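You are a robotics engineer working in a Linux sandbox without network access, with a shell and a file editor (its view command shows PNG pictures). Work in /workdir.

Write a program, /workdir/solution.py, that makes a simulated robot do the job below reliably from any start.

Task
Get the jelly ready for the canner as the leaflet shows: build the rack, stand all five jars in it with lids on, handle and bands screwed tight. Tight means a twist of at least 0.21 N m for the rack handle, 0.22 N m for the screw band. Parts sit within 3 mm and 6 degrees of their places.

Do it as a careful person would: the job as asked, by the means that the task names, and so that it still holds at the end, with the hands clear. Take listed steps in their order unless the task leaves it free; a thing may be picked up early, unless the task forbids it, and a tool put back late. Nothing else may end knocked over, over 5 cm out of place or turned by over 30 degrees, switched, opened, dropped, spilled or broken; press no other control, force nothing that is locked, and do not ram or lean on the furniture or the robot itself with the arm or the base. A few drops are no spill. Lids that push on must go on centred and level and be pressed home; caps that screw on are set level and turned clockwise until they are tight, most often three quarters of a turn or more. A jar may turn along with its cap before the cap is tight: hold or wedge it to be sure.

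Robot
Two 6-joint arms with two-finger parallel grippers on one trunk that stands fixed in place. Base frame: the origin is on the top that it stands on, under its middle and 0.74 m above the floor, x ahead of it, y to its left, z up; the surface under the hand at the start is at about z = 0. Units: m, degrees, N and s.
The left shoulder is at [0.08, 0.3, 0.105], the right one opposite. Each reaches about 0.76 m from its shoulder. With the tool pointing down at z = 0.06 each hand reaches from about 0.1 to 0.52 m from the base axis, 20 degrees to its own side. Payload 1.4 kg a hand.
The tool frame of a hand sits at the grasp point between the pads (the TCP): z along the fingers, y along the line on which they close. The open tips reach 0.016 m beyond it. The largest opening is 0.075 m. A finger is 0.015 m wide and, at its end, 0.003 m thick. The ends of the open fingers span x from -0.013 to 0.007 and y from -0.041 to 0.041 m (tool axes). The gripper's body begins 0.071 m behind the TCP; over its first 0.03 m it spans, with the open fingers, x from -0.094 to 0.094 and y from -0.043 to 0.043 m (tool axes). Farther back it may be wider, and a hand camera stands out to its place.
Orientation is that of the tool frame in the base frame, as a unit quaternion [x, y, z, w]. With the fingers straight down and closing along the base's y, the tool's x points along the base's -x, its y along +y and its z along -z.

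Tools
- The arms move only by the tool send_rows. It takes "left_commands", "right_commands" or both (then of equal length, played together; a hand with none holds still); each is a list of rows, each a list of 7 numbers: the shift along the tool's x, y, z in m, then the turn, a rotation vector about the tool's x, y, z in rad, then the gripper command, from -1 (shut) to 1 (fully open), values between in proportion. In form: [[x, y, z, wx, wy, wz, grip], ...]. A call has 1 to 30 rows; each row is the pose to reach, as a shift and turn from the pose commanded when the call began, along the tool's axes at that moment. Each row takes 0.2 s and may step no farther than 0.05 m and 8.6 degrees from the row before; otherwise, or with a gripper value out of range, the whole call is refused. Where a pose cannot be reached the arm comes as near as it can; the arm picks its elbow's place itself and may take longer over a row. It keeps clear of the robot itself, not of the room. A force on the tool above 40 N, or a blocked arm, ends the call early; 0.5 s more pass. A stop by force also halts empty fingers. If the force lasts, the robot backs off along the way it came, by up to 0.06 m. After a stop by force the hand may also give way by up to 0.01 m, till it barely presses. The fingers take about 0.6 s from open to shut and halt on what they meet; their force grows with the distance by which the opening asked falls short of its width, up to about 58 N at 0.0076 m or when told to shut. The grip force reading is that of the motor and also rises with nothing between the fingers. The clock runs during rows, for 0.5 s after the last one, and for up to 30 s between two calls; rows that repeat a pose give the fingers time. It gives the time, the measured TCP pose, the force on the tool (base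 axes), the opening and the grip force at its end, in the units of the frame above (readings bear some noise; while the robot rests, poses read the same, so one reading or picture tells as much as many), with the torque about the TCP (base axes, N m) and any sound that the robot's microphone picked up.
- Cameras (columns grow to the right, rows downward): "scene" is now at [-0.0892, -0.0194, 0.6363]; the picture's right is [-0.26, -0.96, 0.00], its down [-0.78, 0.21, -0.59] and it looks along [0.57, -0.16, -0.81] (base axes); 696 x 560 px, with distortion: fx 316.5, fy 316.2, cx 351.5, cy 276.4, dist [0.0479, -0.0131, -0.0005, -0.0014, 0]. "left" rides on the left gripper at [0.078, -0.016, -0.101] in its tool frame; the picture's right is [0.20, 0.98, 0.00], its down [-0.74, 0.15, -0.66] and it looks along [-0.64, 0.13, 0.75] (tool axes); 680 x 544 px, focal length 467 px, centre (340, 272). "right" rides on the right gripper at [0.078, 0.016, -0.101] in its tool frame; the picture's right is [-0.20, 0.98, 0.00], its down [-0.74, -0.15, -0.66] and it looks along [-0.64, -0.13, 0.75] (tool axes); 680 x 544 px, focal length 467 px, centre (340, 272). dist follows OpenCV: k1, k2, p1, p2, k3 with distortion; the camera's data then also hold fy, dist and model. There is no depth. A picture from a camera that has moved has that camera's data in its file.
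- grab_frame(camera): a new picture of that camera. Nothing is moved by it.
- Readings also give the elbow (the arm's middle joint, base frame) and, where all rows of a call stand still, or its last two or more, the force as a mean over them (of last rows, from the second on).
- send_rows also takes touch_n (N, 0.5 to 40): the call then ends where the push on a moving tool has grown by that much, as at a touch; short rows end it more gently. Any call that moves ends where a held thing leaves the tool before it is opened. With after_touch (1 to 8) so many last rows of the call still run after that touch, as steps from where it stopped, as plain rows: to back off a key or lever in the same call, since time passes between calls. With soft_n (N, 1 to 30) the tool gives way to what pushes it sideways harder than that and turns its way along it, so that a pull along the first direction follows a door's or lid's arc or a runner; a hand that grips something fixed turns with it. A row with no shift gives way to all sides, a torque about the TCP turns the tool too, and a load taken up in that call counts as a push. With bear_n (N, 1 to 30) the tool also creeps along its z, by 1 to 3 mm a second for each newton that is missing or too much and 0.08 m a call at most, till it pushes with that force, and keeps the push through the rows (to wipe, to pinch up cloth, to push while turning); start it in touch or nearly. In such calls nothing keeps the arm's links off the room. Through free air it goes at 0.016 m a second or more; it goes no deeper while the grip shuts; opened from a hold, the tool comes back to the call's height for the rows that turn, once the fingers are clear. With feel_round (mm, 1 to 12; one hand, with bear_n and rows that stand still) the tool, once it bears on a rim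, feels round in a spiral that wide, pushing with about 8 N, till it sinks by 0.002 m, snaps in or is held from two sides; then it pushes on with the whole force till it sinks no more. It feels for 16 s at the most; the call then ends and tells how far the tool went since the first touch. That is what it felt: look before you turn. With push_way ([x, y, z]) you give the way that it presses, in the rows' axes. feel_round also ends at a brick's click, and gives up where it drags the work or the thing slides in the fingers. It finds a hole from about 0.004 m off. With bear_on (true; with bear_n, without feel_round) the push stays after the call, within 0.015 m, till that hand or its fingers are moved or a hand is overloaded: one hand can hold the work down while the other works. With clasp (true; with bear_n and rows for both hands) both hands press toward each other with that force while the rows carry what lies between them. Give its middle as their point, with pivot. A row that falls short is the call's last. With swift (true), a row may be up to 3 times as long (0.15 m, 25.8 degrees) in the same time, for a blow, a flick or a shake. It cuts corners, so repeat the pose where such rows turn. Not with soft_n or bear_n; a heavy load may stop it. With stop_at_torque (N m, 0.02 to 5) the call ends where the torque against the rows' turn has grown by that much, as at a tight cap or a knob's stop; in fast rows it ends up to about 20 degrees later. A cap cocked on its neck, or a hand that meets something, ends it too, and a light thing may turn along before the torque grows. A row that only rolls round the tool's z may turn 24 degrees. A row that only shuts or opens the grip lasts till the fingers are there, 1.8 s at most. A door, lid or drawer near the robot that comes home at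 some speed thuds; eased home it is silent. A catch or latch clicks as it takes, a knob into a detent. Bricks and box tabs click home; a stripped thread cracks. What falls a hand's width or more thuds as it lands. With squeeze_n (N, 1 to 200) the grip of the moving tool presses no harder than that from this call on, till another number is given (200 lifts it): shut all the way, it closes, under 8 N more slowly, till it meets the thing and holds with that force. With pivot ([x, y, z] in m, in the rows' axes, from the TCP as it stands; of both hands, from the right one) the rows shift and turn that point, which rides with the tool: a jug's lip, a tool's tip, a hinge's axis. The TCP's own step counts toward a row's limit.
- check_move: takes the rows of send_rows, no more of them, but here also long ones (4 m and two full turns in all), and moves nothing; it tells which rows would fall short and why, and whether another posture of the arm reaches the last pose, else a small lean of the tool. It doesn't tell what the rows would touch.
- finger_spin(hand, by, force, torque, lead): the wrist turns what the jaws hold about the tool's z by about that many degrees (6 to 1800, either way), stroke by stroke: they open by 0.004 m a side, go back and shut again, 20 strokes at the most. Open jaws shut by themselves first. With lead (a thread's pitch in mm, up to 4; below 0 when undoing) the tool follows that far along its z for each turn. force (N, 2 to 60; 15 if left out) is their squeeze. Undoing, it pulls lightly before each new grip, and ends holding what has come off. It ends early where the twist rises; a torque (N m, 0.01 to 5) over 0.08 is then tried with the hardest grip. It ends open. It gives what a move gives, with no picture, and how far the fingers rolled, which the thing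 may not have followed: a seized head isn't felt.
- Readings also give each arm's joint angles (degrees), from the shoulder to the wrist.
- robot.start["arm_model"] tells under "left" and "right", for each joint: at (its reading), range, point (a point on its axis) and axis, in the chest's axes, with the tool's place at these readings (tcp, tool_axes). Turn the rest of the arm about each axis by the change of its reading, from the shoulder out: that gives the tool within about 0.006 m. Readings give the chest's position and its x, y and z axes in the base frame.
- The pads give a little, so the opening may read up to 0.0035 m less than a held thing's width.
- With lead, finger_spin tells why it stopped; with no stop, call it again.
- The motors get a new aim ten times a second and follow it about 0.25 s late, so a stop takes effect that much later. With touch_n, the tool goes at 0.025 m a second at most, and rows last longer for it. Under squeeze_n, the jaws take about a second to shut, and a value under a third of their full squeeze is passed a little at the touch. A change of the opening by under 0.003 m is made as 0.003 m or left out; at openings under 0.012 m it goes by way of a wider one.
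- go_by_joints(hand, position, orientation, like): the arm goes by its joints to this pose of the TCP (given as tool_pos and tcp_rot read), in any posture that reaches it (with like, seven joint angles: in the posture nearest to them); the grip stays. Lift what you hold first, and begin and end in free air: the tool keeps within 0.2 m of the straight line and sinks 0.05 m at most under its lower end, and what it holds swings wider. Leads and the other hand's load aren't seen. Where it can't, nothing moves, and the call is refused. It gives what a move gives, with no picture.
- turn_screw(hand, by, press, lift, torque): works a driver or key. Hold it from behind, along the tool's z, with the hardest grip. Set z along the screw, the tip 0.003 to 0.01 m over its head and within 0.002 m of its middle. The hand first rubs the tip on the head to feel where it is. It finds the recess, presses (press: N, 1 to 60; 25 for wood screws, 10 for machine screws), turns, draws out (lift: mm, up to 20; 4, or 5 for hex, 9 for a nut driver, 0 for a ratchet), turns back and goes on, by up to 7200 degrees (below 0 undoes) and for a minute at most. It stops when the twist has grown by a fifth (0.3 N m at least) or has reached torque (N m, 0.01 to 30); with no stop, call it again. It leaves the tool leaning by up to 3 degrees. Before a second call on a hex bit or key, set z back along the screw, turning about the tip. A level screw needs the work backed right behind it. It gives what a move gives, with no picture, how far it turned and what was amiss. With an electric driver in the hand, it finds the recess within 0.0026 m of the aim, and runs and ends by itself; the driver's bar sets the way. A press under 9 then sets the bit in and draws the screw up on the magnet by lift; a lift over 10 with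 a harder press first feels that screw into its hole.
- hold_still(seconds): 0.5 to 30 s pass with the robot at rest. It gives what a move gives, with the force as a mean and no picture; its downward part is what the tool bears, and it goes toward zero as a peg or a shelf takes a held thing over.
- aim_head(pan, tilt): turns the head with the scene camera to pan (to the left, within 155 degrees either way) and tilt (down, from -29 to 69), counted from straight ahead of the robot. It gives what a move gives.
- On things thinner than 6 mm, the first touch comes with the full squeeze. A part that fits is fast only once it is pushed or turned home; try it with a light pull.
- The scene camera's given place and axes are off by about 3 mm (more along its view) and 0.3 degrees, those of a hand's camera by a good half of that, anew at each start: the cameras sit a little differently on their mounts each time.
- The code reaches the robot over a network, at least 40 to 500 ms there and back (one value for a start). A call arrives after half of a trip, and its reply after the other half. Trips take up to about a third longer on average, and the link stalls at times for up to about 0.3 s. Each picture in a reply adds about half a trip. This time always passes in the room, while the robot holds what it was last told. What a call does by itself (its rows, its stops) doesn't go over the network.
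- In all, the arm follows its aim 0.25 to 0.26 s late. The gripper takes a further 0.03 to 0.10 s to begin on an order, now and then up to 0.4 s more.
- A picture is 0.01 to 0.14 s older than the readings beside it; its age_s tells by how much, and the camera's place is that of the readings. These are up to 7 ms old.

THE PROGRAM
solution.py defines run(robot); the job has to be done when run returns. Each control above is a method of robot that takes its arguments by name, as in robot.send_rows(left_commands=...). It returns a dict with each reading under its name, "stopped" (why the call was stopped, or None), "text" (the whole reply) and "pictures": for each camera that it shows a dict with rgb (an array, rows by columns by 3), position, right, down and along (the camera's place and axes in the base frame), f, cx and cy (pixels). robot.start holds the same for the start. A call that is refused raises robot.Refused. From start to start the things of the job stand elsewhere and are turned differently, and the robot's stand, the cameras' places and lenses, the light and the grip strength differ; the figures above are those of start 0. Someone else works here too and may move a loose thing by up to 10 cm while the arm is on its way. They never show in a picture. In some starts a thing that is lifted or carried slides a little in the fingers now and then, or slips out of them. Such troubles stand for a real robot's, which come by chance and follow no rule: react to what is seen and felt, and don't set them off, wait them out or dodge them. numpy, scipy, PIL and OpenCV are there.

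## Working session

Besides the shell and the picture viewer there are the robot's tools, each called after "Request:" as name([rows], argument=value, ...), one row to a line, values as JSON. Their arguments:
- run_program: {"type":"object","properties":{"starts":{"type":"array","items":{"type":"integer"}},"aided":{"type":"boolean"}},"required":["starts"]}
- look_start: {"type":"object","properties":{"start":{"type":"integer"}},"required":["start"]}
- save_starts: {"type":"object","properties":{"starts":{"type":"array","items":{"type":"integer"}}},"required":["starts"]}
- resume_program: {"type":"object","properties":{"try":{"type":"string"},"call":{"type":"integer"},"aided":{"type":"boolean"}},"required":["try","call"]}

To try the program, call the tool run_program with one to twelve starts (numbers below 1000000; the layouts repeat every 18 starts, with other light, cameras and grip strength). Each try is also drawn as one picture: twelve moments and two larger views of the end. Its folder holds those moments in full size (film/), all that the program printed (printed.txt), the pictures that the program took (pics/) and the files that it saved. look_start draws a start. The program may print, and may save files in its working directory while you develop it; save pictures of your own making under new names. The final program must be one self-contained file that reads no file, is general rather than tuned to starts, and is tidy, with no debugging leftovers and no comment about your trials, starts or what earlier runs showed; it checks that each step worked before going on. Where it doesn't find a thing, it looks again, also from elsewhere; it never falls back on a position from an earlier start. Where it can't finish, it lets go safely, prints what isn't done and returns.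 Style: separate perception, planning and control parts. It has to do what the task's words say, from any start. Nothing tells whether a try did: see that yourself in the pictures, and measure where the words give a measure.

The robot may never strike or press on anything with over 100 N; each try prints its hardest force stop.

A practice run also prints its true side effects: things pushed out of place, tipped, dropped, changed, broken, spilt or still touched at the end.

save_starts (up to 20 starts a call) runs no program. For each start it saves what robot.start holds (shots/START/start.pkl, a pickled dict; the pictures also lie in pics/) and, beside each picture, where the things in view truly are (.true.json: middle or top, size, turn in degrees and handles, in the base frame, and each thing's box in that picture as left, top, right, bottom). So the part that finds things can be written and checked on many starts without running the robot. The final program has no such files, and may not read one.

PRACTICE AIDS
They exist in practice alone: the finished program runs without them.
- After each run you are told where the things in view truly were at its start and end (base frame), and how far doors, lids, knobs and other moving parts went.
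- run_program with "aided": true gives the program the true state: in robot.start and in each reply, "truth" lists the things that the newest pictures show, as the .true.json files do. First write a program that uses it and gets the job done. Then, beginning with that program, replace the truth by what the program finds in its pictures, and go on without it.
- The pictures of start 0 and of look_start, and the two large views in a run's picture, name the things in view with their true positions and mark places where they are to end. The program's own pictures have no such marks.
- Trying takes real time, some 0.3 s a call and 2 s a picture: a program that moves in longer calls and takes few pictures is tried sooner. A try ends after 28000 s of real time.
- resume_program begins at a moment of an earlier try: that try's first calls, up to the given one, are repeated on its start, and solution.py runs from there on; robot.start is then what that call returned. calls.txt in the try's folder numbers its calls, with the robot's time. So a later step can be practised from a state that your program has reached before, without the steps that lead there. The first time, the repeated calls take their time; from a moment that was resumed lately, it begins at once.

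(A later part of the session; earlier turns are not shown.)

```bash
cd /workdir; cat dev/src/21_fit.py
```

```text
# ---------------------------------------------------------------------------
# Perception: fitting a part's outline to a picture
# ---------------------------------------------------------------------------

EDGE_LEVEL = 0.12    # change of tone over two pixels that counts as half an edge


def ring(count):
    """Outward directions and tangents round a level circle."""
    angles = (np.arange(count) + 0.5) * 2 * np.pi / count
    out = np.c_[np.cos(angles), np.sin(angles), np.zeros(count)]
    return out, np.cross(UP, out)


def along_line(a, b, count):
    a, b = np.asarray(a, float), np.asarray(b, float)
    return a + (np.arange(count)[:, None] + 0.5) / count * (b - a), np.tile(unit(b - a), (count, 1))


class Lines:
    """A shape whose outline is the same straight edges from every side: (from, to, number of points)."""

    middle = np.zeros(3)

    def __init__(self, edges):
        self.traced = tuple(map(np.vstack, zip(*(along_line(*edge) for edge in edges))))

    def outline(self, eye):
        return self.traced


class Turned:
    """A part that is round about its z, with its origin in its foot. Sizes are (radius, height) in mm."""

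    def __init__(self, solid, rims, walls=()):
        self.rims = np.reshape(rims, (-1, 2)) / 1000
        self.walls = np.reshape(walls, (-1, 2, 2)) / 1000
        self.middle = np.mean(solid, 0) * (0, 0.001) @ [[0, 0, 0], UP]
        section = np.zeros((520, 160), np.uint8)
        both_halves = [(20 + 4 * (r if r > 0 else -5), 20 + 4 * z) for r, z in solid]
        cv2.fillPoly(section, [np.round(both_halves).astype(np.int32)], 1)
        self.section = cv2.erode(section, np.ones((3, 3), np.uint8))

    def contains(self, points):
        column = np.minimum(20.5 + 4000 * np.hypot(points[..., 0], points[..., 1]), 159).astype(int)
        return self.section[np.clip(20.5 + 4000 * points[..., 2], 0, 519).astype(int), column]

    def blocks(self, points, eye):
        """Whether the part itself stands between these points and the eye."""
        way = (eye - points) / np.linalg.norm(eye - points, axis=1, keepdims=True)
        return self.contains(points[:, None] + way[:, None] * np.geomspace(0.0008, 0.12, 60)[:, None]).any(1)

    def edges(self, eye):
        pieces = []
        for radius, height in self.rims:
            out, tangent = ring(int(14 + 1500 * radius))
            pieces.append((out * radius + height * UP, tangent))
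        for (r0, z0), (r1, z1) in self.walls:
            cosine = (r0 + (r1 - r0) / (z1 - z0) * (eye[2] - z0)) / max(np.hypot(eye[0], eye[1]), 1e-6)
            for turn in (-1, 1) if abs(cosine) < 1 else ():
                out = heading(bearing(eye) + turn * np.arccos(cosine))
                pieces.append(along_line(out * r0 + z0 * UP, out * r1 + z1 * UP, int(2 + 400 * abs(z1 - z0))))
        return pieces

    def outline(self, eye):
        """Points on the edges that show from the eye, and the edges' directions there."""
        points, tangents = map(np.vstack, zip(*self.edges(eye)))
        shown = ~self.blocks(points, eye)
        return points[shown], tangents[shown]


class Wheel(Turned):
    """A turned part with level rings of round section: wires, or the rounded edges of a knob."""

    def __init__(self, hub, ring_middles, ring_radius, wire_radius):
        super().__init__(*hub)
        self.ring_middles, self.ring_radius, self.wire_radius = ring_middles, ring_radius, wire_radius

    def edges(self, eye):
        pieces = super().edges(eye)
        out, tangent = ring(24)
        for middle in self.ring_middles:
            wire = middle + out * self.ring_radius
            across = np.cross(tangent, eye - wire)
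            across *= self.wire_radius / np.linalg.norm(across, axis=1, keepdims=True)
            pieces += [(wire + across, tangent), (wire - across, tangent)]
        return pieces


class Group:
    """Parts, each a shape and a pose, as one shape. Others may stand in the way without counting to it."""

    middle = np.zeros(3)

    def __init__(self, members, screens=()):
        self.members, self.screens = list(members), list(screens)

    def outline(self, eye):
        pieces = []
        for member in self.members:
            shape, frame = member
            points, tangents = shape.outline(apply(inverse(frame), eye))
            points, tangents = apply(frame, points), tangents @ frame[:3, :3].T
            for other in self.members + self.screens:
                if other is not member and len(points):
                    shown = ~other[0].blocks(apply(inverse(other[1]), points), apply(inverse(other[1]), eye))
                    points, tangents = points[shown], tangents[shown]
            pieces.append((points, tangents))
        return tuple(map(np.vstack, zip(*pieces)))


class Paint:
    """The coloured surfaces of a round part: for each colour a line of (radius, height) in mm, from below upward."""

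    def __init__(self, **lines):
        out, self.patches = ring(16)[0], {}
        for colour, line in lines.items():
            points, faces = [], []
            for a, b in itertools.pairwise(np.array(line) / 1000):
                spots = along_line(a, b, int(np.linalg.norm(b - a) / 0.008) + 1)[0]
                outward, upward = (b - a) / len(spots)
                points += [radius * out + height * UP for radius, height in spots]
                faces += [radius * (upward * out - outward * UP) for radius, _ in spots]
            self.patches[colour] = np.vstack(points), np.vstack(faces)
        self.middle = np.vstack([points for points, _ in self.patches.values()]).mean(0) * UP
        self.hues = {'red' if colour == 'knob' else colour for colour in lines}    # that other parts may share

    def cover(self, view, turns, places):
        """For each pose, how much of the picture these surfaces would fill, and how much of that has their colours."""
        filled = matched = 1e-9
        for colour, patch in self.patches.items():
            points, faces = (vectors @ turns.transpose(0, 2, 1) for vectors in patch)
            rays = view.eye - points - places[:, None]
            pixels = view.project(view.eye - rays)
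            sizes = view.shows(pixels) * np.maximum(np.sum(faces * rays, -1), 0) / np.sum(rays ** 2, -1) ** 1.5
            filled += sizes.sum(1)
            matched += np.sum(sizes * sample(view.shares[colour], pixels), 1)
        return np.array([filled, matched])

    def share(self, views, frame):
        """How much of these surfaces shows in the right colours, from 0 to 1."""
        filled, matched = sum(self.cover(view, frame[None, :3, :3], frame[None, :3, 3])[:, 0] for view in views)
        return matched / max(filled, 1e-6)


def trace(view, shape, frame):
    """The outline of a shape where the picture shows it: base-frame points, pixels and pixel normals."""
    points, tangents = shape.outline(apply(inverse(frame), view.eye))
    points, tangents = apply(frame, points), tangents @ frame[:3, :3].T
    pixels = view.project(points)
    way = view.project(points + 1e-4 * tangents) - pixels
    normals = way[:, ::-1] * (1, -1) / np.maximum(np.linalg.norm(way, axis=1, keepdims=True), 1e-9)
    shown = view.shows(pixels)
    return points[shown], pixels[shown], normals[shown]


def point_weights(view, points, pixels):
    """Lets outline points count for less where they crowd together, as on a rim that is seen edge on."""
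    apart = 0.0014 * view.focal / np.linalg.norm(points.mean(0) - view.eye)
    return 1 / cKDTree(pixels).query_ball_point(pixels, apart, return_length=True)


def edge_strength(view, pixels, normals):
    """How plainly an edge runs through each pixel across its normal, from 0 to 1."""
    xx, xy, yy = np.moveaxis(sample(view.slopes, pixels), -1, 0)
    across = np.abs(xx * normals[..., 0] ** 2 + 2 * xy * normals[..., 0] * normals[..., 1] + yy * normals[..., 1] ** 2)
    plain = np.maximum(np.sqrt(across) - np.sqrt(np.abs(xx + yy - across)), 0)
    return plain / (plain + EDGE_LEVEL)


def nearest_edges(view, pixels, normals, reach):
    """For each pixel, the distance along its normal to the likeliest edge, and that edge's strength."""
    steps = np.arange(-np.ceil(2 * reach) - 1, np.ceil(2 * reach) + 2) / 2
    line = pixels[:, None] + normals[:, None] * steps[:, None]
    sideways = normals[:, None, ::-1] * (1.3, -1.3)
    strength = sum(edge_strength(view, line + k * sideways, normals[:, None]) for k in (-1, 0, 1)) / 3
    before, peak, after = strength[:, :-2], strength[:, 1:-1], strength[:, 2:]
    merit = np.where((peak > before) & (peak >= after), peak, 0) * np.exp(-(steps[1:-1] / reach) ** 2)
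    best = np.arange(len(pixels)), merit.argmax(1)
    bend = np.minimum(before[best] - 2 * peak[best] + after[best], -1e-6)
    distance = steps[1:-1][best[1]] + np.clip(0.25 * (before[best] - after[best]) / bend, -0.25, 0.25)
    return distance, np.where(merit[best] > 0, peak[best], 0)


def best_shifts(view, pixels, normals, weights, reach, count):
    """The shifts of an outline in the picture, within reach, that lay it on most edges."""
    steps = np.arange(-reach, reach + 1, 1.5)
    shifts = np.stack(np.meshgrid(steps, steps), -1).reshape(-1, 2)
    thin = slice(None, None, len(pixels) // 120 + 1)
    score = (edge_strength(view, shifts[:, None] + pixels[thin], normals[thin]) @ weights[thin]).reshape(len(steps), -1)
    score = cv2.GaussianBlur(score.astype(np.float32), (0, 0), 0.8)
    peaks = np.flatnonzero(score == cv2.dilate(score, np.ones((5, 5), np.uint8)))
    return shifts[peaks[np.argsort(-score.ravel()[peaks])[:count]]]


def edge_pulls(view, shape, frame, reach):
    """A row for each outline point: how far the nearest edge is, how much that counts, and how the point follows
    each shift and turn of the shape."""
    points, pixels, normals = trace(view, shape, frame)
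    if len(points) < 12:
        return np.empty((0, 8))
    distance, strength = nearest_edges(view, pixels, normals, reach)
    slope = np.stack([np.sum((view.project(points + 1e-5 * a) - pixels) * normals, 1) for a in np.eye(3)], 1) * 1e5
    return np.c_[distance, strength * point_weights(view, points, pixels), slope,
                 np.cross(points - apply(frame, shape.middle), slope)]


def settle_outline(views, shape, frame, guess, spread, reaches, axes=np.eye(3)):
    """Draws the outline onto the nearest edges in all views, held near the guess by the spread of each motion."""
    to_base = np.kron(np.eye(2), axes)
    for reach in reaches:
        pulls = np.vstack([edge_pulls(view, shape, frame, reach) for view in views])
        distance, strength, rates = pulls[:, 0], pulls[:, 1], pulls[:, 2:] @ to_base * spread
        pivot = apply(frame, shape.middle)
        strayed = np.r_[pivot - apply(guess, shape.middle), gap(guess, frame)[3:]] @ to_base / spread
        step = np.zeros(6)
        for _ in range(5):
            weight = 0.4 * strength / (1 + ((distance - rates @ step) / (0.3 * reach)) ** 2) ** 2
            step = np.linalg.solve((rates.T * weight) @ rates + np.eye(6), (rates.T * weight) @ distance - strayed)
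        step = to_base @ (step * spread)
        frame = pose(rot(step[3:]), pivot + step[:3]) @ shifted(frame, -pivot)
    return frame


def edge_matches(view, shape, frame, blur):
    """A row for each outline point: how well it lies on an edge, and how much that counts."""
    points, pixels, normals = trace(view, shape, frame)
    if len(pixels) < 12:
        return np.empty((0, 2))
    distance, strength = nearest_edges(view, pixels, normals, blur / 0.6)
    return np.c_[np.minimum(strength / 0.4, 1) * np.exp(-(distance / blur) ** 2), point_weights(view, points, pixels)]


def support(views, shape, frame, blur=1.2):
    """How well the pictures bear out this pose, from 0 to 1, if edges may lie about so many pixels off."""
    matches, weights = np.vstack([edge_matches(view, shape, frame, blur) for view in views]).T
    return float(matches @ weights / max(weights.sum(), 1e-9))


def fit_outline(view, shape, guesses, spread, search, axes=np.eye(3)):
    """The pose, within `search` m of one of the guesses, that fits the picture best, and its support.

    The first guess is the likeliest one, and wins where another is barely better."""
    best = 0.0, guesses[0], 0.0
    for guess in guesses:
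        points, pixels, normals = trace(view, shape, guess)
        if len(points) < 12:
            continue
        middle = apply(guess, shape.middle)
        scale = view.focal / ((middle - view.eye) @ view.frame[:3, 2])
        wide = axes * np.asarray(spread[:3]) ** 2 @ axes.T
        rates = np.stack([view.project(middle + 1e-4 * a) - view.project(middle) for a in np.eye(3)], 1) * 1e4
        for shift in best_shifts(view, pixels, normals, point_weights(view, points, pixels), min(search * scale, 70), 3):
            start = shifted(guess, wide @ rates.T @ np.linalg.solve(rates @ wide @ rates.T, shift))
            frame = settle_outline([view], shape, start, guess, np.asarray(spread), (5, 4, 3, 2.5, 2, 2), axes)
            fit = support([view], shape, frame)
            best = max(best, (fit + 0.02 * (guess is guesses[0]), frame, fit), key=first)
    return best[1:]
```

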